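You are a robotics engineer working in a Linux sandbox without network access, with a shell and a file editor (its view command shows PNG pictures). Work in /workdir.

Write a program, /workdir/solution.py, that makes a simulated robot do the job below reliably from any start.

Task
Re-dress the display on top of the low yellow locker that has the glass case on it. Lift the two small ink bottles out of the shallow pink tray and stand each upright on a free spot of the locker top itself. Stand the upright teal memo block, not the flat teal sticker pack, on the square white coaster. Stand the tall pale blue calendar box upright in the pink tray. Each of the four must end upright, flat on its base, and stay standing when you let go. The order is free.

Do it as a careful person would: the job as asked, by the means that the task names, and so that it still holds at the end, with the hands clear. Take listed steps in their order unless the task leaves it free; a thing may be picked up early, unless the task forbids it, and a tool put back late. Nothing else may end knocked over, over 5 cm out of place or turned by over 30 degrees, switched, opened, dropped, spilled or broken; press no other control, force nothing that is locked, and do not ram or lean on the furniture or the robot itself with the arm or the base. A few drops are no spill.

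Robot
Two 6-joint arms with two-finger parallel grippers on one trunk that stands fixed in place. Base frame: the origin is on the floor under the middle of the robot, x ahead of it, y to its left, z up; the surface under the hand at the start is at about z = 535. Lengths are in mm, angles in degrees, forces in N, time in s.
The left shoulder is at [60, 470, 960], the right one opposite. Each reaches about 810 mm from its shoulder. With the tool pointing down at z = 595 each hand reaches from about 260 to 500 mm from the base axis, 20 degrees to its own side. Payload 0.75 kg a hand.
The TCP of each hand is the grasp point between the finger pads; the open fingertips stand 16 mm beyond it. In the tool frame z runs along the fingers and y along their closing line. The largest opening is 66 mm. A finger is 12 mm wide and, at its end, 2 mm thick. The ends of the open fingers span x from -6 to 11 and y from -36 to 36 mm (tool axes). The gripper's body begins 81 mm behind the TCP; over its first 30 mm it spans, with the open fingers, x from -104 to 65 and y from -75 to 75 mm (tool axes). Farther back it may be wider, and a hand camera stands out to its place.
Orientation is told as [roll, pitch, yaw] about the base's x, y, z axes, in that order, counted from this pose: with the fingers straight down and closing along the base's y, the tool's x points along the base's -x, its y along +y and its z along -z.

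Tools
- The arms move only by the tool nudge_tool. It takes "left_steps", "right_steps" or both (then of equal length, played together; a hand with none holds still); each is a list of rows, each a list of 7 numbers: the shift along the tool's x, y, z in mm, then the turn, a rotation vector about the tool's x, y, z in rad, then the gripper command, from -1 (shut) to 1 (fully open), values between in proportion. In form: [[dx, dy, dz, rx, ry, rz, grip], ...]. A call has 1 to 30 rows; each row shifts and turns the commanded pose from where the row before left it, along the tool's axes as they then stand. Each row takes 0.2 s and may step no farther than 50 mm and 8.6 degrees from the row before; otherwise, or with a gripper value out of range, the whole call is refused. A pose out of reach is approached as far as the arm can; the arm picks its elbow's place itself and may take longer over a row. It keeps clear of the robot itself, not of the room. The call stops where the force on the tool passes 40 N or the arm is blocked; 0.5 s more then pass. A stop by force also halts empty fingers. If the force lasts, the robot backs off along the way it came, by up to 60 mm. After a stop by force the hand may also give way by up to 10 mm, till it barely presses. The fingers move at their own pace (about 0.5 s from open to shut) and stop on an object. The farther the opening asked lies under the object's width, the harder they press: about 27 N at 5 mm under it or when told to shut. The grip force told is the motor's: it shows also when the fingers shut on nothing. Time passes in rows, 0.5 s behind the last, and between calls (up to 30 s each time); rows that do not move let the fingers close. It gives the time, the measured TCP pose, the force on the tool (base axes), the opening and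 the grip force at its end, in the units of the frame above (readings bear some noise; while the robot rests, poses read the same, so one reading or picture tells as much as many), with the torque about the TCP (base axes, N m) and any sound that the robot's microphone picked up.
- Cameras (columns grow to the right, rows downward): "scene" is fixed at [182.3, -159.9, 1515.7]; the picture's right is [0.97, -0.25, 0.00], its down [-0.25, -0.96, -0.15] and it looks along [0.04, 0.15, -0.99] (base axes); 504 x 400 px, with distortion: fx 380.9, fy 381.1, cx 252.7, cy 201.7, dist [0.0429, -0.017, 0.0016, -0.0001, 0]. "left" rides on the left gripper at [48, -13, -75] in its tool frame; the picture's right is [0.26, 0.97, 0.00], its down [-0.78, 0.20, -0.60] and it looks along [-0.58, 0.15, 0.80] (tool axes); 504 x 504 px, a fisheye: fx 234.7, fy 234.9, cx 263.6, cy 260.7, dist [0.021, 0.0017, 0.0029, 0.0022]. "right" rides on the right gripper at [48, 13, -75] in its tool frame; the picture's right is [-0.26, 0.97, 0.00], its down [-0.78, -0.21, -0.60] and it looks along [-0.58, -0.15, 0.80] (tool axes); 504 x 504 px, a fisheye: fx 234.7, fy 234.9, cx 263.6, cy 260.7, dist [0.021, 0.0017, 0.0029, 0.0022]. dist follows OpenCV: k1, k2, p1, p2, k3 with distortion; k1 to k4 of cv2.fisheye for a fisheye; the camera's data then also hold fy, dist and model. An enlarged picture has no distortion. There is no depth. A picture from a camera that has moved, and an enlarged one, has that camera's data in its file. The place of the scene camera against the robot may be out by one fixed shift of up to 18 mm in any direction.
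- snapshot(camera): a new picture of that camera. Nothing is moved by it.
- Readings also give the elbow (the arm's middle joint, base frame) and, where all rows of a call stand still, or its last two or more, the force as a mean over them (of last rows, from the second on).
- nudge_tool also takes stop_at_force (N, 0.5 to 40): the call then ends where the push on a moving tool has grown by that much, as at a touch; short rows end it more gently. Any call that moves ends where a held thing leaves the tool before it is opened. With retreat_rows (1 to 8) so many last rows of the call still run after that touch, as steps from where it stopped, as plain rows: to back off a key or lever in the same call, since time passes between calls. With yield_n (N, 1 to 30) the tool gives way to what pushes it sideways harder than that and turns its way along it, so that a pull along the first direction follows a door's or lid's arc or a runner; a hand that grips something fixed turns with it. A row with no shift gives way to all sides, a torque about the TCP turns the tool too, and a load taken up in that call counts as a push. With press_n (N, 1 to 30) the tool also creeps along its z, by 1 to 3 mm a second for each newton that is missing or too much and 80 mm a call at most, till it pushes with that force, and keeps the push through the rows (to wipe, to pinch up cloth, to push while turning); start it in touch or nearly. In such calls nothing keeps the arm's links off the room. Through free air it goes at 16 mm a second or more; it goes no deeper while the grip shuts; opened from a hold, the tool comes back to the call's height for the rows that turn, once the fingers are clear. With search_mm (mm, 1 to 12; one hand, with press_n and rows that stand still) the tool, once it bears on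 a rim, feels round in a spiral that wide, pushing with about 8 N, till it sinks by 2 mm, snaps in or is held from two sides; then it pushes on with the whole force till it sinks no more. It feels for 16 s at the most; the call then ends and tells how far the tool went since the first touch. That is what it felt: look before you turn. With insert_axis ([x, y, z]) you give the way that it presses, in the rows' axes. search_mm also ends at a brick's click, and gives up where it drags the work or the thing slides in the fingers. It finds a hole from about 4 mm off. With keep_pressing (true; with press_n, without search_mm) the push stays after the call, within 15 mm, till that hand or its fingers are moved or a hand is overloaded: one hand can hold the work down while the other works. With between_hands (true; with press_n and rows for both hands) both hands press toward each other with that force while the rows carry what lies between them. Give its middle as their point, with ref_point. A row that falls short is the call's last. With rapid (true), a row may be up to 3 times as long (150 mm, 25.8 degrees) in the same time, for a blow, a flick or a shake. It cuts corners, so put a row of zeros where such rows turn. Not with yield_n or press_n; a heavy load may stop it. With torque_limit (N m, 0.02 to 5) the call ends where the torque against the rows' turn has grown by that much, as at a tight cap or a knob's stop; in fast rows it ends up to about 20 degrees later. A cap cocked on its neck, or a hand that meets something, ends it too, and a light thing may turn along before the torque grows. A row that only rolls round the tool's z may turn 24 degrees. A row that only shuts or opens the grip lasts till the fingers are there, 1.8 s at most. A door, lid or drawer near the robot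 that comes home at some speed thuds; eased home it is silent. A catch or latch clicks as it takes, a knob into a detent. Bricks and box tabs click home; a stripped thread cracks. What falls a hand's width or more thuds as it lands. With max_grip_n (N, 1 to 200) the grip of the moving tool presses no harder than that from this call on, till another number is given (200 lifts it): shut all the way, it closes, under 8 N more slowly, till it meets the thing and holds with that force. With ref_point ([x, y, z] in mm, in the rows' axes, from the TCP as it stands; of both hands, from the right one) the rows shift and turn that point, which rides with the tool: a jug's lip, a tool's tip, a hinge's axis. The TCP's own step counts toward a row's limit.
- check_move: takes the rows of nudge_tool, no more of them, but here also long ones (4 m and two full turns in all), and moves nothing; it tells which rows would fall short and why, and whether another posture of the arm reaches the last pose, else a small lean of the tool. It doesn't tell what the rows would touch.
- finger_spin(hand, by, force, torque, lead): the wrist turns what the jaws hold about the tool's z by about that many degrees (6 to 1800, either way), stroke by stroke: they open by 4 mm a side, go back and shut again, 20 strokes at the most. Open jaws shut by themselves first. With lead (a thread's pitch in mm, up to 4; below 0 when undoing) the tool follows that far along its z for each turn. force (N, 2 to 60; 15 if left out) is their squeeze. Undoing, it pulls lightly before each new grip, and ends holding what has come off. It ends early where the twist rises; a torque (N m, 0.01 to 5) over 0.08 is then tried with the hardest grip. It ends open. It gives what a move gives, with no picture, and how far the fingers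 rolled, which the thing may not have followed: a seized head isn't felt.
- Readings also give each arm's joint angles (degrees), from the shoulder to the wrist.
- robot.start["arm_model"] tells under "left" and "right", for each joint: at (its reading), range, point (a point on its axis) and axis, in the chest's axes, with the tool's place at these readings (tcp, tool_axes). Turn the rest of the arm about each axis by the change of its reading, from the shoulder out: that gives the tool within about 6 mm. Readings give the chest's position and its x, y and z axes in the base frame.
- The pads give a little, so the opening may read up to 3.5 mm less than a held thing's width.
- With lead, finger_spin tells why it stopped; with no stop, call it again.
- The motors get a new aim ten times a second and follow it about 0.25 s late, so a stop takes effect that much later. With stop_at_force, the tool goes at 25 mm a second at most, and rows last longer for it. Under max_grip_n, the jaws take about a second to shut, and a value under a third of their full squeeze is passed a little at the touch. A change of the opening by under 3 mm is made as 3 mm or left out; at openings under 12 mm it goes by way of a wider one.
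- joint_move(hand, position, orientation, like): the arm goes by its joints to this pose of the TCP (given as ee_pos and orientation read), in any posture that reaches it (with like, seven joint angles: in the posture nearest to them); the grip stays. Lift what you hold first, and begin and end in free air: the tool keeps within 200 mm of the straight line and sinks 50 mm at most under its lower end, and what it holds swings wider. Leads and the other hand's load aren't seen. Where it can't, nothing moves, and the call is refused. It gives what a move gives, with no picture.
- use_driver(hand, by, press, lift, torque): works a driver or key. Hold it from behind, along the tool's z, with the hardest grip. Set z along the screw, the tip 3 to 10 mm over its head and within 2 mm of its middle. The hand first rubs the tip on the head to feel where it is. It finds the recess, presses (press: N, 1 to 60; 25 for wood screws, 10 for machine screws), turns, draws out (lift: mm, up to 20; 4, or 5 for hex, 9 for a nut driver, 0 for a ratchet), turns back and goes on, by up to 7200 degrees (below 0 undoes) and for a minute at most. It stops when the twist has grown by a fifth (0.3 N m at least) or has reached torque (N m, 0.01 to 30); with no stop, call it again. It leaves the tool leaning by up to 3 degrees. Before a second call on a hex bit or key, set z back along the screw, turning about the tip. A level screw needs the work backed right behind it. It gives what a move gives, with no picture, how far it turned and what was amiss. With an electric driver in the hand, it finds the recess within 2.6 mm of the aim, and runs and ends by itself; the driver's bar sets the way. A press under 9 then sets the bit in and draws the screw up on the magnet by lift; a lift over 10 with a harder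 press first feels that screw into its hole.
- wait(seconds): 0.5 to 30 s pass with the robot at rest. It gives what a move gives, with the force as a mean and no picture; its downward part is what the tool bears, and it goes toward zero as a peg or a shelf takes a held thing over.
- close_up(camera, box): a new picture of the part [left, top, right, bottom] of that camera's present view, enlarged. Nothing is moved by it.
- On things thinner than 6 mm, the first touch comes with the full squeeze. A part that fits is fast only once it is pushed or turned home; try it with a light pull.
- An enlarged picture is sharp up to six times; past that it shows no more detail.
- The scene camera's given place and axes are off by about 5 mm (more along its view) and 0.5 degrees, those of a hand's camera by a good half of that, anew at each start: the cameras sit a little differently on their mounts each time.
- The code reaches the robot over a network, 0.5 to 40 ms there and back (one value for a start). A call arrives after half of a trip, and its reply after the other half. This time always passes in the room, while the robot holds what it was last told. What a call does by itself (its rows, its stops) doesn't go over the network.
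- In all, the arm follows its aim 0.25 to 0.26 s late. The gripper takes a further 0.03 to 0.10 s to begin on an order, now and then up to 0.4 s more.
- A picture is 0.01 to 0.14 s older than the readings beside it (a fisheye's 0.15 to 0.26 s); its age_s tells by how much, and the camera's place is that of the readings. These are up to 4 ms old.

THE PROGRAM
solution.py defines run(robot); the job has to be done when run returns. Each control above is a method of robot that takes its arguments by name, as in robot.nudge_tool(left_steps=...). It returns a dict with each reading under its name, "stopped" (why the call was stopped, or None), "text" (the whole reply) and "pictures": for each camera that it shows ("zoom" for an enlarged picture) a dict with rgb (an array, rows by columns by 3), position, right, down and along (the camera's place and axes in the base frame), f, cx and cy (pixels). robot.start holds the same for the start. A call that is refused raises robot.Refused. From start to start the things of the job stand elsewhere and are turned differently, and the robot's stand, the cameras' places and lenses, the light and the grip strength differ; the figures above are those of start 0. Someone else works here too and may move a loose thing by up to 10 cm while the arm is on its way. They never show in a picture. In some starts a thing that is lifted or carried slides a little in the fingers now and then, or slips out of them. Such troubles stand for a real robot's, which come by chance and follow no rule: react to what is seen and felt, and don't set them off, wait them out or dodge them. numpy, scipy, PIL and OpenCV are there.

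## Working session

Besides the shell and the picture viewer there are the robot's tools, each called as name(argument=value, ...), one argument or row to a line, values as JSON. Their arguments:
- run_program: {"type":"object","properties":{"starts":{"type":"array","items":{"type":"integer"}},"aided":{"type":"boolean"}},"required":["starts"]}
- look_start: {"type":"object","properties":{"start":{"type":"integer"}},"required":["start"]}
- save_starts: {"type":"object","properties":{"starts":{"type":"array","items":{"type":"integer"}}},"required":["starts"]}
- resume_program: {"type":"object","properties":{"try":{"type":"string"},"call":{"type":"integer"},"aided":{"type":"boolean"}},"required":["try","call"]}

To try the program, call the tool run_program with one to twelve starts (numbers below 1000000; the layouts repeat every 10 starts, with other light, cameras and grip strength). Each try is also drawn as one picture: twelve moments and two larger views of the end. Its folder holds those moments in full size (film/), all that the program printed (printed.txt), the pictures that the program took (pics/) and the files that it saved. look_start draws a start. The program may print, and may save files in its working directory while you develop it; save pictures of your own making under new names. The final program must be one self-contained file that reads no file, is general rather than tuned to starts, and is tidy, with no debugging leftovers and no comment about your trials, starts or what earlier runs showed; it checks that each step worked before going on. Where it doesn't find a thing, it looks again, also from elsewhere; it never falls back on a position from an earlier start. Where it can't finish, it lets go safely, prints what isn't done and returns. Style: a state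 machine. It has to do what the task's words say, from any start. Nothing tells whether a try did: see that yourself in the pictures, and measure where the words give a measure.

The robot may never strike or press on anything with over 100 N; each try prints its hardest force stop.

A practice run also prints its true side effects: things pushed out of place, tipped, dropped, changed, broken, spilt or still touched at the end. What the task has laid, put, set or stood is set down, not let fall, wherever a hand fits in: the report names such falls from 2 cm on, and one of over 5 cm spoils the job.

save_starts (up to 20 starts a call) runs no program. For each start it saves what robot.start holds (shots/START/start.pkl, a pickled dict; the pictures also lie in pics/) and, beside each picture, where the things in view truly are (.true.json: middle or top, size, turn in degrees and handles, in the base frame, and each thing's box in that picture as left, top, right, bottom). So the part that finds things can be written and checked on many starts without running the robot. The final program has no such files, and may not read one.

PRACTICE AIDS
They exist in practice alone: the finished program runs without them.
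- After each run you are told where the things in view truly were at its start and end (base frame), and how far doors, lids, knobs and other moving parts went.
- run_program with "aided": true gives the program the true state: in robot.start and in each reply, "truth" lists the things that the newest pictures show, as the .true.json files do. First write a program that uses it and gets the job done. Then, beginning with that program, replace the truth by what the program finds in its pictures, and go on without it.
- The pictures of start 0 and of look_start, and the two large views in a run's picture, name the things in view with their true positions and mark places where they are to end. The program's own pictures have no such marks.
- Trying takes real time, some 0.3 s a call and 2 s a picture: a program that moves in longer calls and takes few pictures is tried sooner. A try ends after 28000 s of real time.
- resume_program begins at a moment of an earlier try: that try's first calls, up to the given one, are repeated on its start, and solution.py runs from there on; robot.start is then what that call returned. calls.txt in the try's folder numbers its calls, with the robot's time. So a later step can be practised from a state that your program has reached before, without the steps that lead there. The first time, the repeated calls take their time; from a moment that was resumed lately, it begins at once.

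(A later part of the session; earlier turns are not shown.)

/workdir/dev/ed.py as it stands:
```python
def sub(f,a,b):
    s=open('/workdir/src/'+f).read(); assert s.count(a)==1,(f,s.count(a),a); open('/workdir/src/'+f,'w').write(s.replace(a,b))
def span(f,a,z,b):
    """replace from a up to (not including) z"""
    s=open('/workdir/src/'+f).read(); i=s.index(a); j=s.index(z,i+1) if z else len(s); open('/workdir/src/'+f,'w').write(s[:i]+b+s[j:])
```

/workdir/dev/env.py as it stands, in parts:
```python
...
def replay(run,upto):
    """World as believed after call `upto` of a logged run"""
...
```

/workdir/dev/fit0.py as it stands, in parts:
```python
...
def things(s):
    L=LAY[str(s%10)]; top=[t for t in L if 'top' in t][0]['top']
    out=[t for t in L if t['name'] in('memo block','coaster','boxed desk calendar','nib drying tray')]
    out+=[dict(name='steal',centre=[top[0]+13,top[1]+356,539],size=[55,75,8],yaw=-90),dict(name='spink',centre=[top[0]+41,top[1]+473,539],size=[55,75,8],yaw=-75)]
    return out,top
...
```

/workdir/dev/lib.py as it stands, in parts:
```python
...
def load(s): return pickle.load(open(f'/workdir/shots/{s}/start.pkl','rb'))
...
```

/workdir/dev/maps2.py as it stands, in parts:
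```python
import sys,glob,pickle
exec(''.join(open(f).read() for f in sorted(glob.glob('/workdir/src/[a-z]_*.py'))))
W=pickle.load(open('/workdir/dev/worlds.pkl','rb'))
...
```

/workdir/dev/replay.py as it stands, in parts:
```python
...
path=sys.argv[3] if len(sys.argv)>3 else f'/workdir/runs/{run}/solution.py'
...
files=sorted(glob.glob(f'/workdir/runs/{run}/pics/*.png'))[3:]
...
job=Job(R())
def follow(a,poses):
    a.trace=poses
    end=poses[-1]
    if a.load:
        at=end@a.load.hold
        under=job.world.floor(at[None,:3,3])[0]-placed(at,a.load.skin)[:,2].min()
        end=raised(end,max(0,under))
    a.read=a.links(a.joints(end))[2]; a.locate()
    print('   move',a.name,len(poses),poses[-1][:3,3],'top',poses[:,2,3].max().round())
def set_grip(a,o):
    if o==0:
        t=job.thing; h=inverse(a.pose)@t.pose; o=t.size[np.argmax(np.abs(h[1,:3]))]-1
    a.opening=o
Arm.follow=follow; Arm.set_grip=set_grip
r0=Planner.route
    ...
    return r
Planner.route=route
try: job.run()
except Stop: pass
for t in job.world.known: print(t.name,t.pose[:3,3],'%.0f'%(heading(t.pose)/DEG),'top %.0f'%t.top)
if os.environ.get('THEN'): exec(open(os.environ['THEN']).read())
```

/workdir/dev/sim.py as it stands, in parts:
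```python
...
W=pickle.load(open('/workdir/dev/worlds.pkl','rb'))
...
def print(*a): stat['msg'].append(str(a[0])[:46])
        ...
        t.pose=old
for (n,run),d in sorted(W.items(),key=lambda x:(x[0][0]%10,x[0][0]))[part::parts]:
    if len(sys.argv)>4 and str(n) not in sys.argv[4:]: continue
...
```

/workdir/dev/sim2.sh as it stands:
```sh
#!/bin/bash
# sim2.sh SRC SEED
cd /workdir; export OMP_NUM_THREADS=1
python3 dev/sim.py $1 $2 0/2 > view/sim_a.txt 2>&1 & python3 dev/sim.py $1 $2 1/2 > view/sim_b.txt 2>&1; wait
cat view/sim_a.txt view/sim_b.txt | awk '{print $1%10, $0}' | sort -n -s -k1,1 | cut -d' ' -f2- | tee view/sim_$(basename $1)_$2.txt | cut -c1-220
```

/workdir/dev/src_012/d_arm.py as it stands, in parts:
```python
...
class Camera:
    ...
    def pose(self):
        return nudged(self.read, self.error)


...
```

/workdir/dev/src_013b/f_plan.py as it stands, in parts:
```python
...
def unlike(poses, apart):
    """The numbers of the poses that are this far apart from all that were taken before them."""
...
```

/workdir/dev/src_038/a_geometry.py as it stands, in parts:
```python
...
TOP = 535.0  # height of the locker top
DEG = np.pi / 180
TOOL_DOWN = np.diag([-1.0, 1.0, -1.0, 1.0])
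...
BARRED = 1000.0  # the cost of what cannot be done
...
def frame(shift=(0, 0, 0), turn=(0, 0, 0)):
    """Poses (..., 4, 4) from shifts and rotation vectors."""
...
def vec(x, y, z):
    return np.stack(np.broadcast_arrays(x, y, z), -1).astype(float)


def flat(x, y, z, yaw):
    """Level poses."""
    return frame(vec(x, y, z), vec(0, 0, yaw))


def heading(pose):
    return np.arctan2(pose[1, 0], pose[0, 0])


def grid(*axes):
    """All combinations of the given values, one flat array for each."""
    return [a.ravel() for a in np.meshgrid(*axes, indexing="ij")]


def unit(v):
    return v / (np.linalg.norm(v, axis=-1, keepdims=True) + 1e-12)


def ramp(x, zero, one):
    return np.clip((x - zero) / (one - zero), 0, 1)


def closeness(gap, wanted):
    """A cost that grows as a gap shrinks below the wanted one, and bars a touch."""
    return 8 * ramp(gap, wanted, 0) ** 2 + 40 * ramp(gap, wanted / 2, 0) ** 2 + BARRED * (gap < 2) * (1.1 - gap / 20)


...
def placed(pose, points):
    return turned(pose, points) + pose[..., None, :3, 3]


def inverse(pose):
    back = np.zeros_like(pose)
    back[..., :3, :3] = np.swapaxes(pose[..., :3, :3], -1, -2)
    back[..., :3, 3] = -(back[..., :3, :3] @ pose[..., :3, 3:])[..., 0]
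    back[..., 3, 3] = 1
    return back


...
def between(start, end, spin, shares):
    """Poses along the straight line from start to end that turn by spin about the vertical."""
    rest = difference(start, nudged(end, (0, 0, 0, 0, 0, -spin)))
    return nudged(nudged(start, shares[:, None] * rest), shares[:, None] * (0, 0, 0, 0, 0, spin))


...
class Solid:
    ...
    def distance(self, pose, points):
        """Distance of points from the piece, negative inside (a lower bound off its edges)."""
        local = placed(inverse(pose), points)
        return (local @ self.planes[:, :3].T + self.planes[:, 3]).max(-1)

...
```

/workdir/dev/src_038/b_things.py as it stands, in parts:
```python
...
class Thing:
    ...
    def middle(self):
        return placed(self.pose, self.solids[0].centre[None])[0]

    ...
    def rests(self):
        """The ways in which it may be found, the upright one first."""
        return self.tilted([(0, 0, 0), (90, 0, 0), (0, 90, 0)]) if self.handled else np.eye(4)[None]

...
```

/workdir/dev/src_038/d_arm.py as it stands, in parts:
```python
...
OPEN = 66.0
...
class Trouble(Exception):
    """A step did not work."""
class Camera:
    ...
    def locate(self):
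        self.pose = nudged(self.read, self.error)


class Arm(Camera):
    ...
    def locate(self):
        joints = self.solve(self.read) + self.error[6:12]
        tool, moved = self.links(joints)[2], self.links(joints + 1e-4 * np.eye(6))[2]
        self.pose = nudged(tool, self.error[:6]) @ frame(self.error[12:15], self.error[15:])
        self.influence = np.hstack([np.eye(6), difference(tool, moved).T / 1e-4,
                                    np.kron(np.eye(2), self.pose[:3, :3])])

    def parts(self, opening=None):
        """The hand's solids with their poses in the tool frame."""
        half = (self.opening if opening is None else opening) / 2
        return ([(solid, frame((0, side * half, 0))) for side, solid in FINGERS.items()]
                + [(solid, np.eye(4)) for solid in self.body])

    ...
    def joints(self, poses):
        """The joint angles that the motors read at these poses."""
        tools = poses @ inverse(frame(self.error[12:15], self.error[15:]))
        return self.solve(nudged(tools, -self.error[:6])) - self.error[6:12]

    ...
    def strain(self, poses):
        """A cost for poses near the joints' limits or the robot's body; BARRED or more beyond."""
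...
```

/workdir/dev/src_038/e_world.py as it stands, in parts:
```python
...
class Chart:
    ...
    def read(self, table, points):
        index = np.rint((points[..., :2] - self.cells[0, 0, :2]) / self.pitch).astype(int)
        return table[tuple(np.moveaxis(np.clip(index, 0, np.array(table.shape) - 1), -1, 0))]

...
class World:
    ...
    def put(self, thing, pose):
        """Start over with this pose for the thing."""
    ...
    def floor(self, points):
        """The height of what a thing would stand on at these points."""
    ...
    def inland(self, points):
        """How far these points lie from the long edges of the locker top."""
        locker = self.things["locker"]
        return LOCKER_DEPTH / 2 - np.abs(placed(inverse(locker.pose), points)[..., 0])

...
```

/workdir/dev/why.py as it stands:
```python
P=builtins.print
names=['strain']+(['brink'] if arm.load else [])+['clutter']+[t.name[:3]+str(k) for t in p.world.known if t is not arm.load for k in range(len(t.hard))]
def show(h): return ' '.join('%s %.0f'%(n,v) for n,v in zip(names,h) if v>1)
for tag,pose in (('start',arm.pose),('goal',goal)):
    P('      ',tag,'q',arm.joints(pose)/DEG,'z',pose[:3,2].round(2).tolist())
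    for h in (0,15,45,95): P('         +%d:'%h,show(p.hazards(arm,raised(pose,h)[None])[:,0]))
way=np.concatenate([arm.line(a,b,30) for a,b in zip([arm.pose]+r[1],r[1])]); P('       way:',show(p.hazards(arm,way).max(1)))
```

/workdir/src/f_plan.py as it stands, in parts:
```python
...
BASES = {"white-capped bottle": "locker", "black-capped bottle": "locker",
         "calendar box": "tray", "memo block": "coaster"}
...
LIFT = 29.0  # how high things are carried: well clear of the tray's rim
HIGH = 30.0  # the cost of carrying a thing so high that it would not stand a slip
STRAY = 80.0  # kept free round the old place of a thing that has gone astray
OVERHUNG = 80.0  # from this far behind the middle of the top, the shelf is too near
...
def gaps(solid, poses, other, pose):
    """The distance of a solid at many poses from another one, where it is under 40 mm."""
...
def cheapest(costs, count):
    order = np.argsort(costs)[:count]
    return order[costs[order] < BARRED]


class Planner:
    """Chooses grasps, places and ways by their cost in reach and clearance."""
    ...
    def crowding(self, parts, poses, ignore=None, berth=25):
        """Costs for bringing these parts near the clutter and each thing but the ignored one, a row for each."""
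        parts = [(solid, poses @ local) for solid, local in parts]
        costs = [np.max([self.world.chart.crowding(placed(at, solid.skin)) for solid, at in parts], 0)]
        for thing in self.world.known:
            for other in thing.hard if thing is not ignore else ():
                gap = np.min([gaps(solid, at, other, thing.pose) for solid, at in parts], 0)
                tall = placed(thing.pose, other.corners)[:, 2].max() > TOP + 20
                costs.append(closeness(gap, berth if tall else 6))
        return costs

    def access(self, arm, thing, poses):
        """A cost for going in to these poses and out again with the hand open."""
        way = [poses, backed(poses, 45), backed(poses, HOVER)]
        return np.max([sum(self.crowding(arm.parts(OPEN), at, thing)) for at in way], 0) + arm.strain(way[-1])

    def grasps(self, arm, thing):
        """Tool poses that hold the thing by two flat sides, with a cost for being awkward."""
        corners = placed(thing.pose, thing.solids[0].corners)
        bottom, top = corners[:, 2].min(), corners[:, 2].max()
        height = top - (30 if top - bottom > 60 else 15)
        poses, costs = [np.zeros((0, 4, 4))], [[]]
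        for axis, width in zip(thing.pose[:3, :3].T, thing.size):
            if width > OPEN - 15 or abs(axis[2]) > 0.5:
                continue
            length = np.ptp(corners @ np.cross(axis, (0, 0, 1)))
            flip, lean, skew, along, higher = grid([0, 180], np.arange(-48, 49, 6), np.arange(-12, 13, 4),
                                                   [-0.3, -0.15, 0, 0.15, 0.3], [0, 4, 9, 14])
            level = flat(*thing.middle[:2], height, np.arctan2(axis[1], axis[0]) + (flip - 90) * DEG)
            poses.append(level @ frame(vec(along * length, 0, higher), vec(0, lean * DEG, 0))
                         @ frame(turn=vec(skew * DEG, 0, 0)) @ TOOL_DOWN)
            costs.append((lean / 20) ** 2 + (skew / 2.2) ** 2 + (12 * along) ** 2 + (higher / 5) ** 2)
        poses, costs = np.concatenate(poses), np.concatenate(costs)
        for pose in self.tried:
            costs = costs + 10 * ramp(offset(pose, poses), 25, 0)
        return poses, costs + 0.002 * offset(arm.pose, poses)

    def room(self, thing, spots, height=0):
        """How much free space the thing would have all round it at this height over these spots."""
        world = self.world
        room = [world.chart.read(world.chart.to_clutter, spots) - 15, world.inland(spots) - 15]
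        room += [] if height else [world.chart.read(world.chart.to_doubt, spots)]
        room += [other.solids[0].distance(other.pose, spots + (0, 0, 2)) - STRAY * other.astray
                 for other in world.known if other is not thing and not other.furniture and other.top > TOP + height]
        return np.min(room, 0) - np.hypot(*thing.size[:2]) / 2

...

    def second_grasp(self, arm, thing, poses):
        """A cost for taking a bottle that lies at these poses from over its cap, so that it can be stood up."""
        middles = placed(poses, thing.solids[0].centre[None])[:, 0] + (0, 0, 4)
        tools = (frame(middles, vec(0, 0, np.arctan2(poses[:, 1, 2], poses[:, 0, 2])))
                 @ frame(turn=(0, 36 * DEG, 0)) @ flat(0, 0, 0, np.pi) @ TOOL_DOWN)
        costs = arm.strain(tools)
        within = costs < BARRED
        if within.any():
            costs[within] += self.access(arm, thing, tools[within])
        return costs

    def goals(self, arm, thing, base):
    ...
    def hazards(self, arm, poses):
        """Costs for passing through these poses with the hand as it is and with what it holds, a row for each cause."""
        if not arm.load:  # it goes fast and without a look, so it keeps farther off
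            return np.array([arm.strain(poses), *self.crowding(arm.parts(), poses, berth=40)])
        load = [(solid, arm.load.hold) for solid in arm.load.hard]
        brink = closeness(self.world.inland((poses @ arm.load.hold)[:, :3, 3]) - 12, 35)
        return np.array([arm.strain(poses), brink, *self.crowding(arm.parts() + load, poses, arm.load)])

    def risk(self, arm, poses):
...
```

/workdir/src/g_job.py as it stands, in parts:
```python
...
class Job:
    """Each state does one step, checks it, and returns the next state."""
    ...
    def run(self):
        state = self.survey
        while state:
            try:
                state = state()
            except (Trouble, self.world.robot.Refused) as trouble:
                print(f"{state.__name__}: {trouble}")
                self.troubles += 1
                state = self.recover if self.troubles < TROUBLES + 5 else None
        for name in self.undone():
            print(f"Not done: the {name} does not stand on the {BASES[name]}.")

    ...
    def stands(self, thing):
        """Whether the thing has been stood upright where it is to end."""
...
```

View /workdir/view/o.png

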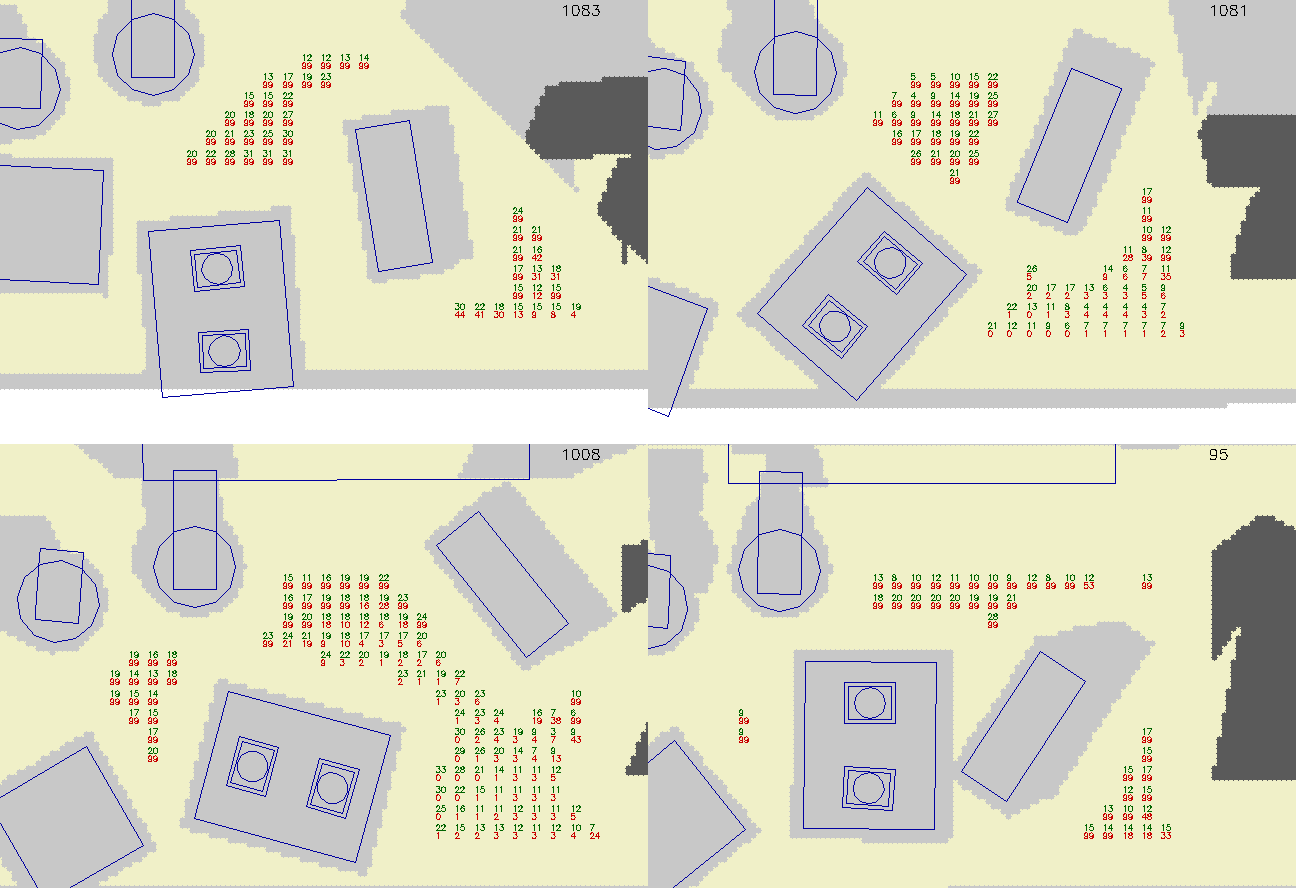

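```bash
cd /workdir; python3 - <<'EOF'
exec(open('/workdir/dev/ed.py').read())
F='f_plan.py'
span(F,'    def room(self','    def second_grasp(','''    def room(self, thing, spots, height=0, gone=None):
        """How much free space the thing would have all round it at this height over these spots."""
        world = self.world
        room = [world.chart.read(world.chart.to_clutter, spots) - 15, world.inland(spots) - (0 if height else 15)]
        room += [] if height else [world.chart.read(world.chart.to_doubt, spots)]
        room += [other.solids[0].distance(other.pose, spots + (0, 0, 2)) - STRAY * other.astray for other in world.known
                 if other not in (thing, gone) and not other.furniture and other.top > TOP + height]
        return np.min(room, 0) - np.hypot(*thing.size[:2]) / 2

    def lanes(self, thing, spots, gone=None):
        """Points along a few low ways for the thing to each spot, and a cost for each way."""
        start, bends = vec(*thing.pose[:2, 3], TOP), np.array([0, -40, 40, -80, 80])[:, None]
        shares = np.linspace(0, 1, 11)[1:, None, None, None]
        aside = bends[..., None] * np.cross(unit(spots - start), (0, 0, 1))
        points = start + shares * (spots - start) + (1 - np.abs(2 * shares - 1)) * aside
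        return points, np.abs(bends) / 40 + HIGH * ramp(self.room(thing, points, LIFT, gone).min(0), 15, -15)

    def hindrance(self, arm, bottle, other, spots, costs):
        """The cost of the best spot and way that are left for the other bottle with this one on each spot."""
        taken = unlike(frame(spots), 20)
        yaw, lean = grid(np.arange(0, 360, 45) * DEG, np.array([-30, -15, 0, 15, 30]) * DEG)
        tools = frame(spots[taken, None] + (0, 0, 25), vec(0, 0, yaw)) @ frame(turn=vec(0, lean, 0)) @ TOOL_DOWN
        effort = (self.effort(arm, other, tools) + (lean / (20 * DEG)) ** 2).min(1)
        points, ways = self.lanes(other, spots[taken], bottle)
        near = np.linalg.norm(points - spots[:, None, None, None], axis=-1).min(1)
        left = (costs[taken] + effort + ways + 1.5 * HIGH * ramp(near, 85, 50)).min((1, 2))
        return np.minimum(left - left.min(), 2 * HIGH)

    def spots(self, arm, thing):
        """Free spots on the locker top, with a cost for being far, tight or in the way of later work."""
        world = self.world
        spots = world.chart.cells[::4, ::4].reshape(-1, 3)
        spots = spots[placed(inverse(world.things["locker"].pose), spots)[:, 0] < OVERHUNG]
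        room = self.room(thing, spots)
        cost = 8 * ramp(room, 40, 10) ** 2 + BARRED * (room < 10)
        reach = np.linalg.norm((spots - arm.shoulder)[:, :2], axis=1)
        cost += 3 * ramp(reach, 450, 560) + BARRED * (reach > 590)
        home = world.things[BASES[thing.name]]
        aim = thing if self.hurried or home.furniture or not home.known else home
        cost += np.linalg.norm(spots - aim.pose[:3, 3], axis=1) / (25 if self.hurried else 100)
        for name in ("calendar box", "memo block"):
            other, base = world.things[name], world.things[BASES[name]]
            if other is not thing and other.known and base.known:
                spin = (heading(base.pose) - heading(other.pose) + np.pi / 2) % np.pi - np.pi / 2
                end = flat(*base.pose[:3, 3], heading(other.pose) + spin)
                sweep = between(other.pose, end, spin, np.linspace(0, 1, 12))
                cost += HIGH * ramp(other.solids[0].distance(sweep, spots + (0, 0, 30)).min(0), 55, 15)
        best = cheapest(cost, 250)
        spots, cost = spots[best], cost[best]
        for other in world.known:
            if thing.small and other.small and other is not thing and other.bottom > TOP + 2 and len(best):
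                cost = cost + self.hindrance(arm, thing, other, spots, cost)
        return spots, cost + self.lanes(thing, spots)[1].min(0)

''')
sub(F,'''        costs = arm.strain(tools)
        within = costs < BARRED
        if within.any():
            costs[within] += self.access(arm, thing, tools[within])
        return costs
''','''        return self.effort(arm, thing, tools)
''')
sub(F,'''    def grasps(self''','''    def effort(self, arm, thing, poses):
        """A cost for being at these poses and for getting in and out."""
        costs = arm.strain(poses)
        within = costs < BARRED
        if within.any():
            costs[within] += self.access(arm, thing, poses[within])
        return costs

    def grasps(self''')
EOF
time dev/sim2.sh src 1
```

```text
90 - empty 28 loc loaded 18 cal high 29 whi rows 531 7s [278. -76.] [ 454. -316.] 
1080 - empty 26 loc loaded 20 loc high 29 whi rows 550 8s [ 454. -268.] [ 438. -332.] 
1040 - empty 28 loc loaded 21 cal high 29 whi rows 526 7s [294. -44.] [ 470. -332.] 
1041 - empty 28 loc loaded 19 tal high 29 whi rows 546 6s [ 326. -252.] [ 342. -332.] 
1021 - empty 28 loc loaded 18 cal high 29 whi rows 528 5s [ 342. -236.] [ 374. -316.] 
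1081 - empty 29 loc loaded 24 cal high 29 whi rows 533 6s [ 326. -236.] [ 342. -316.] 
82 - empty 30 cal loaded 15 cal high 29 whi rows 532 7s [ 470. -172.] [ 502. -284.] 
1082 - empty 30 cal loaded 12 cal high 44 bla rows 535 11s [ 438. -172.] [ 454. -268.] 
92 - empty 34 cal loaded 15 cal high 29 whi rows 573 10s [ 438. -124.] [ 502. -316.] 
1063 - empty 20 cal loaded 8 cal high 44 bla rows 627 22s [ 326. -364.] [ 454. -348.] 
93 - empty 30 cal loaded 6 cal high 45 bla rows 601 15s [ 342. -348.] [ 470. -332.] 
1083 - empty 40 cal loaded 11 cal high 74 bla rows 560 20s [ 342. -300.] [ 342. -380.] 
94 - empty 24 loc loaded 16 loc high 29 whi rows 595 19s [310. -44.] [ 326. -236.] 
1084 - empty 25 loc loaded 13 cal high 44 whi rows 598 20s [ 390. -284.] [ 326. -204.] 
95 - empty 23 cal loaded 7 cal high 30 bla rows 571 21s [ 486. -220.] [ 278. -316.] 
1085 - empty 17 loc loaded 8 cal high 44 whi rows 531 20s [ 502. -316.] [ 486. -156.] 
96 - empty 39 loc loaded 20 tal high 29 whi rows 542 5s [294. -28.] [ 502. -188.] 
1026 - empty 41 loc loaded 19 tal high 29 whi rows 509 6s [278. -60.] [ 470. -204.] 
1037 - empty 34 loc loaded 22 cal high 30 bla rows 590 7s [ 310. -124.] [ 470. -332.] 
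1077 - empty 36 loc loaded 23 cal high 30 bla rows 537 7s [ 326. -124.] [ 470. -332.] 
1057 - empty 40 loc loaded 22 cal high 30 bla rows 601 8s [ 342. -124.] [ 502. -348.] 
1008 - empty 17 loc loaded 16 cal high 29 whi rows 559 15s [ 278. -284.] [ 326. -348.] 
98 - empty 16 loc loaded 20 cal high 29 whi rows 605 14s [ 262. -284.] [ 294. -364.] 
1049 - empty 27 loc loaded 14 tal high 30 whi rows 576 11s [ 326. -204.] [ 406. -252.] 
99 - empty 25 loc loaded 13 tal high 30 cal rows 588 10s [ 326. -220.] [ 406. -268.] 
1099 - empty 25 loc loaded 13 tal high 30 mem rows 605 10s [ 342. -236.] [ 422. -284.] 
real	2m36.546s
user	4m57.736s
sys	0m1.937s
```

```bash
cd /workdir; python3 - <<'EOF'
exec(open('/workdir/dev/ed.py').read())
F='f_plan.py'
sub(F,'''        return np.array([arm.strain(poses), brink, *self.crowding(arm.parts() + load, poses, arm.load)])
''','''        return np.array([arm.strain(poses), brink, *2 * self.crowding(arm.parts() + load, poses, arm.load)])
''')
sub(F,'''                costs.append(closeness(gap, berth if tall else 6))
        return costs
''','''                costs.append(closeness(gap, berth if tall else 6))
        return np.array(costs)
''')
sub(F,'[sum(self.crowding(arm.parts(OPEN), at, thing)) for at in way]','[self.crowding(arm.parts(OPEN), at, thing).sum(0) for at in way]')
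EOF
time dev/sim2.sh src 2
```

```text
90 coa empty 24 loc loaded 21 cal high 29 whi rows 538 7s [278. -76.] [ 454. -332.] 
1080 cal empty 34 loc loaded 25 cal high 29 whi rows 546 6s [262. -44.] [ 454. -300.] 
1040 coa empty 27 loc loaded 23 cal high 29 whi rows 520 8s [294. -44.] [ 470. -332.] 
1041 cal empty 40 loc loaded 19 tal high 29 whi rows 575 6s [ 326. -220.] [ 358. -300.] 
1021 cal empty 38 cal loaded 14 whi high 44 bla rows 525 11s [ 342. -220.] [ 342. -332.] 
1081 cal empty 40 loc loaded 23 bla high 29 whi rows 595 6s [ 326. -252.] [ 342. -316.] 
82 cal empty 29 cal loaded 5 cal high 44 whi rows 570 29s [ 326. -332.] [ 518. -332.] 
1082 cal empty 30 loc loaded 16 cal high 29 whi rows 530 5s [ 422. -156.] [ 470. -252.] 
92 cal empty 21 loc loaded 11 cal high 45 bla rows 541 11s [ 438. -108.] [ 518. -300.] 
1063 cal empty 43 tal loaded 7 bla high 29 whi rows 542 15s [ 326. -188.] [ 470. -140.] 
93 cal empty 19 loc loaded 14 whi high 74 bla rows 624 20s [ 486. -140.] [ 534. -332.] 
1083 cal empty 39 cal loaded 6 cal high 29 whi rows 507 6s [ 470. -140.] [ 342. -364.] 
94 coa empty 24 loc loaded 15 tal high 29 whi rows 609 20s [310. -44.] [ 326. -236.] 
1084 coa empty 25 loc loaded 13 cal high 44 whi rows 606 18s [ 390. -284.] [ 326. -204.] 
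95 mem empty 26 cal loaded 6 cal high 30 bla rows 591 19s [ 486. -220.] [ 278. -316.] 
1085 coa empty 17 loc loaded 8 cal high 44 whi rows 525 19s [ 502. -316.] [ 486. -156.] 
96 cal empty 41 loc loaded 21 tal high 29 whi rows 517 5s [294. -28.] [ 294. -332.] 
1026 cal empty 40 cal loaded 24 tal high 29 whi rows 507 6s [278. -60.] [ 454. -236.] 
1037 cal empty 40 loc loaded 14 whi high 75 bla rows 616 61s [ 326. -156.] [342. -76.] 
1077 cal empty 41 loc loaded 25 loc high 30 bla rows 604 7s [ 326. -124.] [ 486. -316.] 
1057 cal empty 36 loc loaded 24 whi high 29 whi rows 604 7s [ 342. -140.] [ 502. -364.] 
1008 cal empty 18 loc loaded 18 bla high 29 whi rows 512 11s [ 454. -188.] [ 278. -332.] 
98 cal empty 31 bla loaded 15 whi high 29 whi rows 542 12s [ 262. -268.] [ 278. -348.] 
1049 cal empty 39 loc loaded 13 tal high 30 whi rows 608 11s [ 358. -300.] [ 310. -220.] 
99 cal empty 30 loc loaded 13 tal high 30 cal rows 552 11s [ 326. -236.] [ 406. -284.] 
1099 cal empty 39 loc loaded 16 tal high 30 mem rows 599 7s [ 342. -236.] [ 422. -284.] 
real	3m24.287s
user	5m43.824s
sys	0m1.617s
```

```bash
cd /workdir; export OMP_NUM_THREADS=1; sed -i 's/r\[0\]>25/r[0]>float(os.environ["WHY"])/' dev/sim.py; WHY=15 V=1 python3 dev/sim.py src 2 0/1 82 1083 1063 > view/a.txt & WHY=15 V=1 python3 dev/sim.py src 2 0/1 1037 > view/b.txt; wait; cat view/a.txt view/b.txt | grep -E "way:|\+0:|^pick .*(bottle)|bottle$|^[0-9]" | cut -c1-200 | head -70
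```

```text
pick black-capped bottle [ 325. -115.  539.] cost 59.3 right
   route 3.7s cost 54 [ 326. -115.  603.] [ 326. -115.  618.] [ 317. -316.  618.] [ 518. -332.  618.] [ 518. -332.  603.] black-capped bottle
         +0: 
         +0: clutter 2
       way: strain 5 clutter 2 cal0 38
pick white-capped bottle [347. -48. 539.] cost 26.1 right
   route 2.2s cost 9 [346. -47. 595.] [346. -47. 610.] [ 316. -117.  610.] [ 326. -332.  610.] [ 326. -332.  595.] white-capped bottle
82 cal empty 29 cal loaded 5 cal high 44 whi rows 570 32s [ 326. -332.] [ 518. -332.] 
pick black-capped bottle [299. -81. 539.] cost 66.8 right
   route 2.0s cost 8 [298. -81. 601.] [ 325. -143.  601.] [ 470. -140.  601.] black-capped bottle
pick white-capped bottle [369. -76. 539.] cost 46.4 right
   route 0.0s cost 0 [368. -77. 591.] [ 326. -188.  591.] [ 326. -188.  591.] white-capped bottle
         +0: 
         +0: 
       way: whi0 3 bla0 22 bla1 5
1063 cal empty 43 tal loaded 7 bla high 29 whi rows 542 18s [ 326. -188.] [ 470. -140.] 
pick black-capped bottle [307. -87. 539.] cost 97.9 right
   route 1.0s cost 41 [313. -87. 600.] [ 310. -302.  600.] [ 342. -370.  600.] black-capped bottle
         +0: brink 2
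         +0: strain 4 cal0 33
       way: strain 5 brink 2 cal0 33
pick white-capped bottle [376. -81. 539.] cost 65.6 right
   route 0.0s cost 2 [366. -80. 600.] [ 460. -141.  600.] white-capped bottle
1083 cal empty 39 cal loaded 6 cal high 29 whi rows 507 7s [ 470. -140.] [ 342. -364.] 
pick black-capped bottle [ 494. -192.  539.] cost 47.2 right
   route 8.6s cost 47 [ 493. -193.  596.] [ 493. -193.  641.] [ 402. -155.  641.] [342. -77. 641.] [342. -77. 596.] black-capped bottle
         +0: 
         +0: 
       way: whi1 3
pick white-capped bottle [ 427. -172.  539.] cost 10.8 right
   route 0.5s cost 3 [ 426. -173.  598.] [ 405. -144.  598.] [ 326. -157.  598.] [ 326. -157.  598.] white-capped bottle
1037 cal empty 40 loc loaded 14 whi high 75 bla rows 616 74s [ 326. -156.] [342. -76.] 
```

```bash
cd /workdir; export OMP_NUM_THREADS=1; python3 - <<'EOF'
s=open('dev/replay.py').read()
s=s.replace("    a.trace=poses\n","""    a.trace=poses
    if a.load and os.environ.get('SLIP') and int(os.path.basename(files[0])[:3])==int(os.environ['SLIP']): a.slipped=True; raise Trouble('slipped')
""").replace("    a.opening=o\n","""        if getattr(a,'slipped',0): o=0; a.slipped=False
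    a.opening=o
""").replace("Planner.route=route","""Planner.route=route
p0=Planner.pick
def pick(p,t,b):
    r=p0(p,t,b); print('pick',t.name,t.pose[:3,3],'axis',t.pose[:3,2].round(2).tolist(),'x',t.pose[:3,0].round(2).tolist(),'%d/%d'%(t.sighting*100,t.visible*100),'cost %.0f'%r[0]); return r
Planner.pick=pick""")
open('dev/replay.py','w').write(s)
EOF
ls runs/038_start311/pics | grep png | sed -n 20,60p | tr '\n' ' '
cat > dev/then3.py <<'EOF'
pickle.dump(dict(start=st,things={t.name:t.pose for t in job.world.known},chart=dict(vars(job.world.chart)),arms=[a.error for a in job.world.arms]),open('/workdir/dev/w311.pkl','wb'))
EOF
SLIP=81 THEN=dev/then3.py python3 dev/replay.py 038_start311 100 2>&1 | sed -n '/^pic 75/,$p' | grep -v "  move" | cut -c1-200 | head -40
```

```text
057_right.png 060_right.png 062_right.png 066_right.png 068_right.png 072_right.png 075_right.png 081_right.png 084_scene.png 086_left.png 090_left.png 092_left.png 094_left.png 100_left.png 102_left.png 105_left.png 107_left.png 109_left.png 111_left.png 114_left.png 116_left.png 120_left.png 124_left.png 129_left.png 133_scene.png 135_right.png 138_scene.png 139_scene.png 141_right.png 144_scene.png 145_scene.png 147_right.png 149_scene.png 150_scene.png pic 75 right off the replayed pose by [ 0.7  0.4  1.3 -0.1 -0.  -0.1]
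carry: slipped
pic 81 right off the replayed pose by [ -3.3 -34.3  -0.9   0.1  -0.  -21.1]
   route cost 0 from [ 314. -119.  719.] [ 314. -119.  850.] [ 300. -450.  850.] 
pick white-capped bottle [329.2 -97.3 556. ] axis [-0.49, 0.87, 0.0] x [-0.87, -0.49, 0.0] 87/76 cost 1000
No safe grasp for the white-capped bottle as it is seen to stand.
pick memo block [537.9 222.1 535.6] axis [0.0, -0.0, 1.0] x [-0.95, 0.32, 0.0] 70/100 cost 6
   route cost 0 from [292. 434. 850.] [513. 230. 850.] [513. 230. 732.] 
pic 86 left off the replayed pose by [-3.2  2.6 -7.8  0.3  0.7 -0.1]
pic 90 left off the replayed pose by [ 1.7  0.6  0.5  0.1 -0.2  0.2]
pic 92 left off the replayed pose by [-0.2 -1.2 -0.5 -0.1  0.1 -0.3]
pic 94 left off the replayed pose by [ 0.8  1.1 -0.1 -0.1 -0.   0.3]
pic 100 left off the replayed pose by [-0.1 -0.9  0.9 -0.2 -0.1 -0.1]
   route cost 2 from [540. 222. 637.] [323. 118. 637.] [323. 118. 636.] load
locker [ 462.5 -227.   534.4] 0 top 1435
tray [355.4 -93.3 535.3] 139 top 549
coaster [314.3  96.2 535.7] 70 top 540
memo block [539.9 222.3 565.4] 160 top 666
calendar box [ 480.5 -266.3  535.1] 158 top 645
white-capped bottle [329.5 -97.5 556. ] -150 top 573
black-capped bottle [ 327.7 -265.4  535.1] -132 top 591
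teal sticker pack [432.7 203.7 534.7] 90 top 543
pink sticker pack [460.2 323.1 534.8] 105 top 543
tall glass [510.   71.6 534.9] -2 top 738
low glass [540.9 -38.6 534.5] -1 top 723
```

```bash
cd /workdir; export OMP_NUM_THREADS=1; cat > dev/t_311.py <<'EOF'
import sys,glob,pickle
exec(''.join(open(f).read() for f in sorted(glob.glob('/workdir/src/[a-z]_*.py'))))
np.set_printoptions(precision=1,suppress=True,linewidth=200)
d=pickle.load(open('/workdir/dev/w311.pkl','rb'))
class R: pass
r=R(); r.start=d['start']; job=Job(r); w=job.world; P=job.planner
for k,p in d['things'].items(): w.put(w.things[k],p)
vars(w.chart).update(d['chart'])
for a,e in zip(w.arms,d['arms']): a.error=e; a.read=frame((300,450*a.side,850))@TOOL_DOWN; a.locate()
t=w.things['white-capped bottle']; t.handled=True
names=['clutter']+[x.name[:3]+str(k) for x in w.known if x is not t for k in range(len(x.hard))]
for arm in w.arms:
    g,c=P.grasps(arm,t); s=arm.strain(g); lie=40*ramp(g[:,:3,2]@t.pose[:3,2],-.65,-.3)
    print(arm.name,len(g),'reachable',(s<BARRED).sum())
    ok=np.where(s<BARRED)[0]
    if not len(ok): continue
    acc=P.access(arm,t,g[ok]); own=closeness(np.min([gaps(solid,g[ok],o,t.pose) for solid in arm.body for o in t.hard],0),15)
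    tot=c[ok]+s[ok]+lie[ok]+acc+own
    print(' accessible',(tot<BARRED).sum())
    for k in np.argsort(tot)[:4]:
        print('  ',g[ok[k],:3,3],'z.axis %.2f'%(g[ok[k],:3,2]@t.pose[:3,2]),'c %.0f s %.0f lie %.0f acc %.0f own %.0f'%(c[ok[k]],s[ok[k]],lie[ok[k]],acc[k],own[k]),'q',arm.joints(g[ok[k]])/DEG)
    goals,gc=P.goals(arm,t,w.things['locker']); print(' goals',len(goals),(gc<BARRED).sum(),'lying ok',((gc<BARRED)&(goals[:,2,2]<.5)).sum())
    best=cheapest(tot,500)
    if len(best):
        best=best[unlike(g[ok[best]],12)[:24]]
        G=g[ok[best]]; i,j=grid(np.arange(len(G)),np.arange(len(goals)))
        ends=goals[j]@inverse(t.pose)@G[i]; st=arm.strain(ends)
        for tag,m in (('lying',goals[j,2,2]<.5),('up',goals[j,2,2]>.5)):
            m=m&(st<BARRED)&(gc[j]<BARRED); print('  ',tag,'pairs in reach',m.sum(), 'min access',P.access(arm,t,ends[m][:3000]).min() if m.any() else None)
print(P.pick(t,w.things['locker'])[0])
EOF
python3 dev/t_311.py
```

```text
left 4760 reachable 0
right 4760 reachable 660
 accessible 318
   [320.2 -80.9 567. ] z.axis 0.31 c 8 s 3 lie 40 acc 1 own 0 q [50.5 11.  71.4 38.5 27.1 76.1]
   [320.2 -80.9 572. ] z.axis 0.21 c 9 s 4 lie 40 acc 0 own 0 q [52.2 10.7 66.4 20.8 34.2 94.3]
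   [320.2 -80.9 567. ] z.axis 0.21 c 8 s 3 lie 40 acc 2 own 0 q [52.9 11.1 69.7 22.  27.5 93.4]
   [320.2 -80.9 572. ] z.axis 0.21 c 9 s 4 lie 40 acc 0 own 0 q [ 52.   10.5  65.9  20.3  34.4 -85.4]
 goals 2256 1692 lying ok 0
   lying pairs in reach 0 min access None
   up pairs in reach 0 min access None
1000.0
```

```bash
cd /workdir; export OMP_NUM_THREADS=1; cat > dev/t_lie.py <<'EOF'
"""A bottle lies somewhere on its way; can it be stood up?  usage: t_lie.py SRC SEED PART/PARTS"""
s=open('/workdir/dev/sim.py').read(); exec(s[:s.index('for (n,run),d in sorted')])
for (n,run),d in sorted(W.items(),key=lambda x:(x[0][0]%10,x[0][0]))[part::parts]:
    if len(sys.argv)>4 and str(n) not in sys.argv[4:]: continue
    rng=np.random.default_rng(seed*10000+n); r=R(); r.start=d['start']; job=Job(r); w=job.world
    for k,p in d['things'].items(): w.put(w.things[k],p)
    vars(w.chart).update(d['chart'])
    for a,e in zip(w.arms,d['arms']): a.error=e; a.read=frame((300,450*a.side,850))@TOOL_DOWN; a.locate()
    ends={int(l.split()[0]):np.array(re.findall(r'\[ *(-?\d+)\. +(-?\d+)\.\]',l)[:2],float) for l in open('/workdir/view/sim_src_1.txt')} if (re:=__import__('re')) else 0
    B=[w.things[k] for k in list(BASES)[:2]]; order=np.argsort([b.pose[1,3] for b in B]); second=rng.random()<.5
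    if second: B[order[0]].pose=flat(*ends[n][order[0]],TOP,0)
    k=order[int(second)]; t=B[k]; p0_=t.pose[:2,3].copy(); tray=w.things['tray']
    while True:
        p=p0_+(ends[n][k]-p0_)*rng.uniform(0,1)**2+rng.normal(0,15,2); t.handled=True
        t.pose=flat(*p,w.floor(vec(*p,[0]))[0],rng.uniform(0,6.28))@t.rests()[rng.integers(1,3)]
        if w.inland(placed(t.pose,t.skin)).min()>0 and all(gaps(t.solids[0],t.pose[None],s,o.pose)[0]>0 for o in w.known if o is not t for s in (o.hard[1:] if o is tray or o.furniture else o.hard) if o.name!='coaster'): break
    t.dropped=True; tag='%d %s at %s cap %.0f tray %d'%(n,'2nd' if second else '1st',p,np.degrees(np.arctan2(t.pose[1,2],t.pose[0,2])),t.bottom>TOP+2)
    stat={'in':False,'L':(99,''),'E':(99,''),'high':(0,''),'msg':[],'rows':0}; t1=time.process_time()
    for k in list(BASES)[2:]: job.attempts[k]=99
    job.rounds=3; job.run()
    builtins.print(tag,'OK' if all(job.stands(b) for b in B) else 'FAIL','tries',job.attempts[t.name],'high %d'%stat['high'][0],'gap %.0f'%min(stat['L'][0],stat['E'][0]),'%.0fs'%(time.process_time()-t1),[m for m in stat['msg'] if 'Not done' not in m][:2] or '',flush=True)
EOF
cat > dev/lie2.sh <<'EOF'
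#!/bin/bash
cd /workdir; export OMP_NUM_THREADS=1
python3 dev/t_lie.py $1 $2 0/2 > view/sim_a.txt 2>&1 & python3 dev/t_lie.py $1 $2 1/2 > view/sim_b.txt 2>&1; wait
cat view/sim_a.txt view/sim_b.txt | awk '{print $1%10, $0}' | sort -n -s -k1,1 | cut -d' ' -f2- | tee view/lie_$(basename $1)_$2.txt | cut -c1-170
EOF
chmod +x dev/lie2.sh; time timeout 570 dev/lie2.sh src 1
```

```text
90 2nd at [321. -70.] cap -132 tray 0 OK tries 2 high 29 gap 20 7s 
Traceback (most recent call last):
  File "/workdir/dev/t_lie.py", line 5, in <module>
    rng=np.random.default_rng(seed*10000+n); r=R(); r.start=d['start']; job=Job(r); w=job.world
                                                                            ~~~^^^
  File "<string>", line 1484, in __init__
  File "<string>", line 811, in __init__
  File "<string>", line 315, in make_things
TypeError: 'Thing' object is not callable
1040 1st at [ 478. -310.] cap 92 tray 0 OK tries 1 high 45 gap 15 11s 
Traceback (most recent call last):
  File "/workdir/dev/t_lie.py", line 5, in <module>
    rng=np.random.default_rng(seed*10000+n); r=R(); r.start=d['start']; job=Job(r); w=job.world
                                                                            ~~~^^^
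  File "<string>", line 1484, in __init__
  File "<string>", line 811, in __init__
  File "<string>", line 315, in make_things
TypeError: 'Thing' object is not callable
real	0m11.552s
user	0m18.295s
sys	0m0.323s
```

```bash
cd /workdir; sed -i "s/tray=w.things\['tray'\]/TR=w.things['tray']/; s/o is tray or/o is TR or/" dev/t_lie.py; time timeout 570 dev/lie2.sh src 1
```

```text
90 2nd at [321. -70.] cap -132 tray 0 OK tries 2 high 29 gap 20 7s 
1080 1st at [ 406. -291.] cap 119 tray 0 OK tries 1 high 29 gap 17 18s 
1040 1st at [ 478. -310.] cap 92 tray 0 OK tries 1 high 45 gap 15 11s 
1041 1st at [ 381. -109.] cap -57 tray 1 OK tries 1 high 29 gap 15 6s 
1021 2nd at [378. -79.] cap 14 tray 1 FAIL tries 10 high 30 gap 12 59s 
1081 2nd at [ 353. -214.] cap 39 tray 0 OK tries 2 high 29 gap 6 12s 
82 1st at [ 313. -120.] cap -83 tray 1 FAIL tries 0 high 29 gap 18 6s ['No safe grasp for the black-capped bottle as i', 'No safe grasp for the black-capped bottle as i']
1082 1st at [ 399. -219.] cap 155 tray 0 FAIL tries 0 high 29 gap 17 9s ['No safe grasp for the black-capped bottle as i', 'No safe grasp for the black-capped bottle as i
92 2nd at [ 428. -107.] cap -174 tray 0 FAIL tries 0 high 0 gap 99 0s ['No safe grasp for the white-capped bottle as i']
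1063 1st at [ 397. -312.] cap -42 tray 0 FAIL tries 0 high 44 gap 17 12s ['No safe grasp for the black-capped bottle as i', 'No safe grasp for the black-capped bottle as 
93 1st at [ 384. -180.] cap -148 tray 0 FAIL tries 0 high 45 gap 11 9s ['No safe grasp for the black-capped bottle as i', 'No safe grasp for the black-capped bottle as i'
1083 1st at [ 328. -241.] cap 51 tray 0 FAIL tries 0 high 44 gap 10 8s ['No safe grasp for the black-capped bottle as i', 'No safe grasp for the black-capped bottle as i'
94 2nd at [310. -61.] cap -121 tray 0 OK tries 1 high 35 gap 21 5s 
1084 2nd at [403. -65.] cap -64 tray 1 OK tries 2 high 44 gap 10 23s 
95 1st at [375. -93.] cap 98 tray 1 FAIL tries 0 high 74 gap 18 13s ['No safe grasp for the white-capped bottle as i', 'No safe grasp for the white-capped bottle as i']
1085 2nd at [ 383. -102.] cap 154 tray 1 OK tries 1 high 74 gap 7 17s 
96 2nd at [ 376. -141.] cap -19 tray 1 OK tries 1 high 34 gap 17 8s 
1026 2nd at [290. -67.] cap -82 tray 0 OK tries 1 high 29 gap 32 6s 
1037 1st at [ 457. -260.] cap -18 tray 0 OK tries 2 high 49 gap 10 38s 
1077 2nd at [ 436. -155.] cap 164 tray 1 OK tries 1 high 32 gap 16 2s 
1057 1st at [ 502. -329.] cap -111 tray 0 OK tries 1 high 34 gap 12 12s 
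1008 1st at [ 305. -161.] cap -13 tray 1 OK tries 2 high 44 gap 17 40s 
98 1st at [ 324. -192.] cap -112 tray 1 OK tries 1 high 42 gap 16 10s 
1049 2nd at [ 333. -176.] cap -142 tray 0 OK tries 2 high 30 gap 24 4s 
99 1st at [ 409. -235.] cap 50 tray 0 OK tries 2 high 30 gap 14 20s 
1099 2nd at [ 353. -204.] cap 138 tray 0 OK tries 1 high 29 gap 32 17s 
real	3m28.537s
user	6m12.285s
sys	0m1.809s
```

```bash
cd /workdir; export OMP_NUM_THREADS=1; cat > dev/why_lie.py <<'EOF'
P=job.planner; pr=builtins.print; pr(tag)
for arm in w.arms:
    g,c=P.grasps(arm,t); s=arm.strain(g); lie=40*ramp(g[:,:3,2]@t.pose[:3,2],-.65,-.3)
    ok=np.where(s<BARRED)[0]
    if not len(ok): continue
    acc=P.access(arm,t,g[ok]); own=closeness(np.min([gaps(solid,g[ok],o,t.pose) for solid in arm.body for o in t.hard],0),15)
    tot=c[ok]+s[ok]+lie[ok]+acc+own; good=tot<BARRED
    goals,gc=P.goals(arm,t,w.things['locker'])
    pr('  ',arm.name,'reachable',len(ok),'accessible',good.sum(),'best %.0f'%tot.min(),'z.axis min %.2f'%(g[ok[good],:3,2]@t.pose[:3,2]).min() if good.any() else '','spots',len(goals)//48,'lying goals',((gc<BARRED)&(goals[:,2,2]<.5)).sum(),end=' ')
    here=flat(*t.middle[:2],0,np.arange(0,360,30)*DEG)@frame(-t.middle*(1,1,0))@t.pose
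    pr('in place',P.second_grasp(arm,t,here).clip(0,999))
EOF
sed -i "s/    for k in list(BASES)\[2:\]: job.attempts\[k\]=99/    if os.environ.get('DIAG'): exec(open('dev\/why_lie.py').read()); continue\n&/" dev/t_lie.py; DIAG=1 python3 dev/t_lie.py src 1 0/1 1021 82 1082 92 1063 93 1083 95; V=1 python3 dev/t_lie.py src 1 0/1 1021 | grep -v "route" | head
```

```text
1021 2nd at [378. -79.] cap 14 tray 1
   right reachable 456 accessible 333 best 51 z.axis min -0.00 spots 38 lying goals 3 in place [999. 999. 999. 999. 999. 999. 999. 999. 999. 999. 999. 999.]
82 1st at [ 313. -120.] cap -83 tray 1
   right reachable 1674 accessible 398 best 47 z.axis min -0.50 spots 116 lying goals 0 in place [999. 999. 999. 999. 999. 999. 999. 999. 999. 999. 999. 999.]
92 2nd at [ 428. -107.] cap -174 tray 0
   right reachable 24 accessible 15 best 82 z.axis min -0.41 spots 90 lying goals 1 in place [999. 999. 999. 999. 999. 999. 999. 999. 999. 999. 999. 999.]
1082 1st at [ 399. -219.] cap 155 tray 0
   right reachable 2156 accessible 36 best 77 z.axis min -0.10 spots 133 lying goals 0 in place [999. 999. 999. 999. 999. 999. 999. 999. 999. 999. 999. 999.]
93 1st at [ 384. -180.] cap -148 tray 0
   right reachable 995 accessible 0 best 1302  spots 39 lying goals 0 in place [999. 999. 999. 999. 999. 999. 999. 999. 999. 999. 999. 999.]
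1063 1st at [ 397. -312.] cap -42 tray 0
   right reachable 2583 accessible 34 best 74 z.axis min -0.31 spots 58 lying goals 0 in place [999. 999. 999. 999. 999. 999. 999. 999. 999. 999. 999. 999.]
1083 1st at [ 328. -241.] cap 51 tray 0
   right reachable 1104 accessible 71 best 75 z.axis min -0.30 spots 44 lying goals 1 in place [999. 999. 999. 999. 999. 999. 999. 999. 999. 999. 999. 999.]
95 1st at [375. -93.] cap 98 tray 1
   right reachable 1073 accessible 76 best 77 z.axis min -0.21 spots 39 lying goals 0 in place [999. 999. 999. 999. 999. 999. 999. 999. 999. 999. 999. 999.]
pick white-capped bottle [351. -85. 556.] cost 196.3 right
pick white-capped bottle [ 335. -177.  552.] cost 123.8 right
pick white-capped bottle [ 336. -177.  552.] cost 155.3 right
pick white-capped bottle [ 336. -177.  552.] cost 164.4 right
pick white-capped bottle [ 336. -177.  552.] cost 170.9 right
pick white-capped bottle [ 336. -177.  552.] cost 172.1 right
pick white-capped bottle [ 336. -177.  552.] cost 177.7 right
pick white-capped bottle [ 336. -177.  552.] cost 180.5 right
pick white-capped bottle [ 336. -177.  552.] cost 180.7 right
pick white-capped bottle [ 336. -177.  552.] cost 190.3 right
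```

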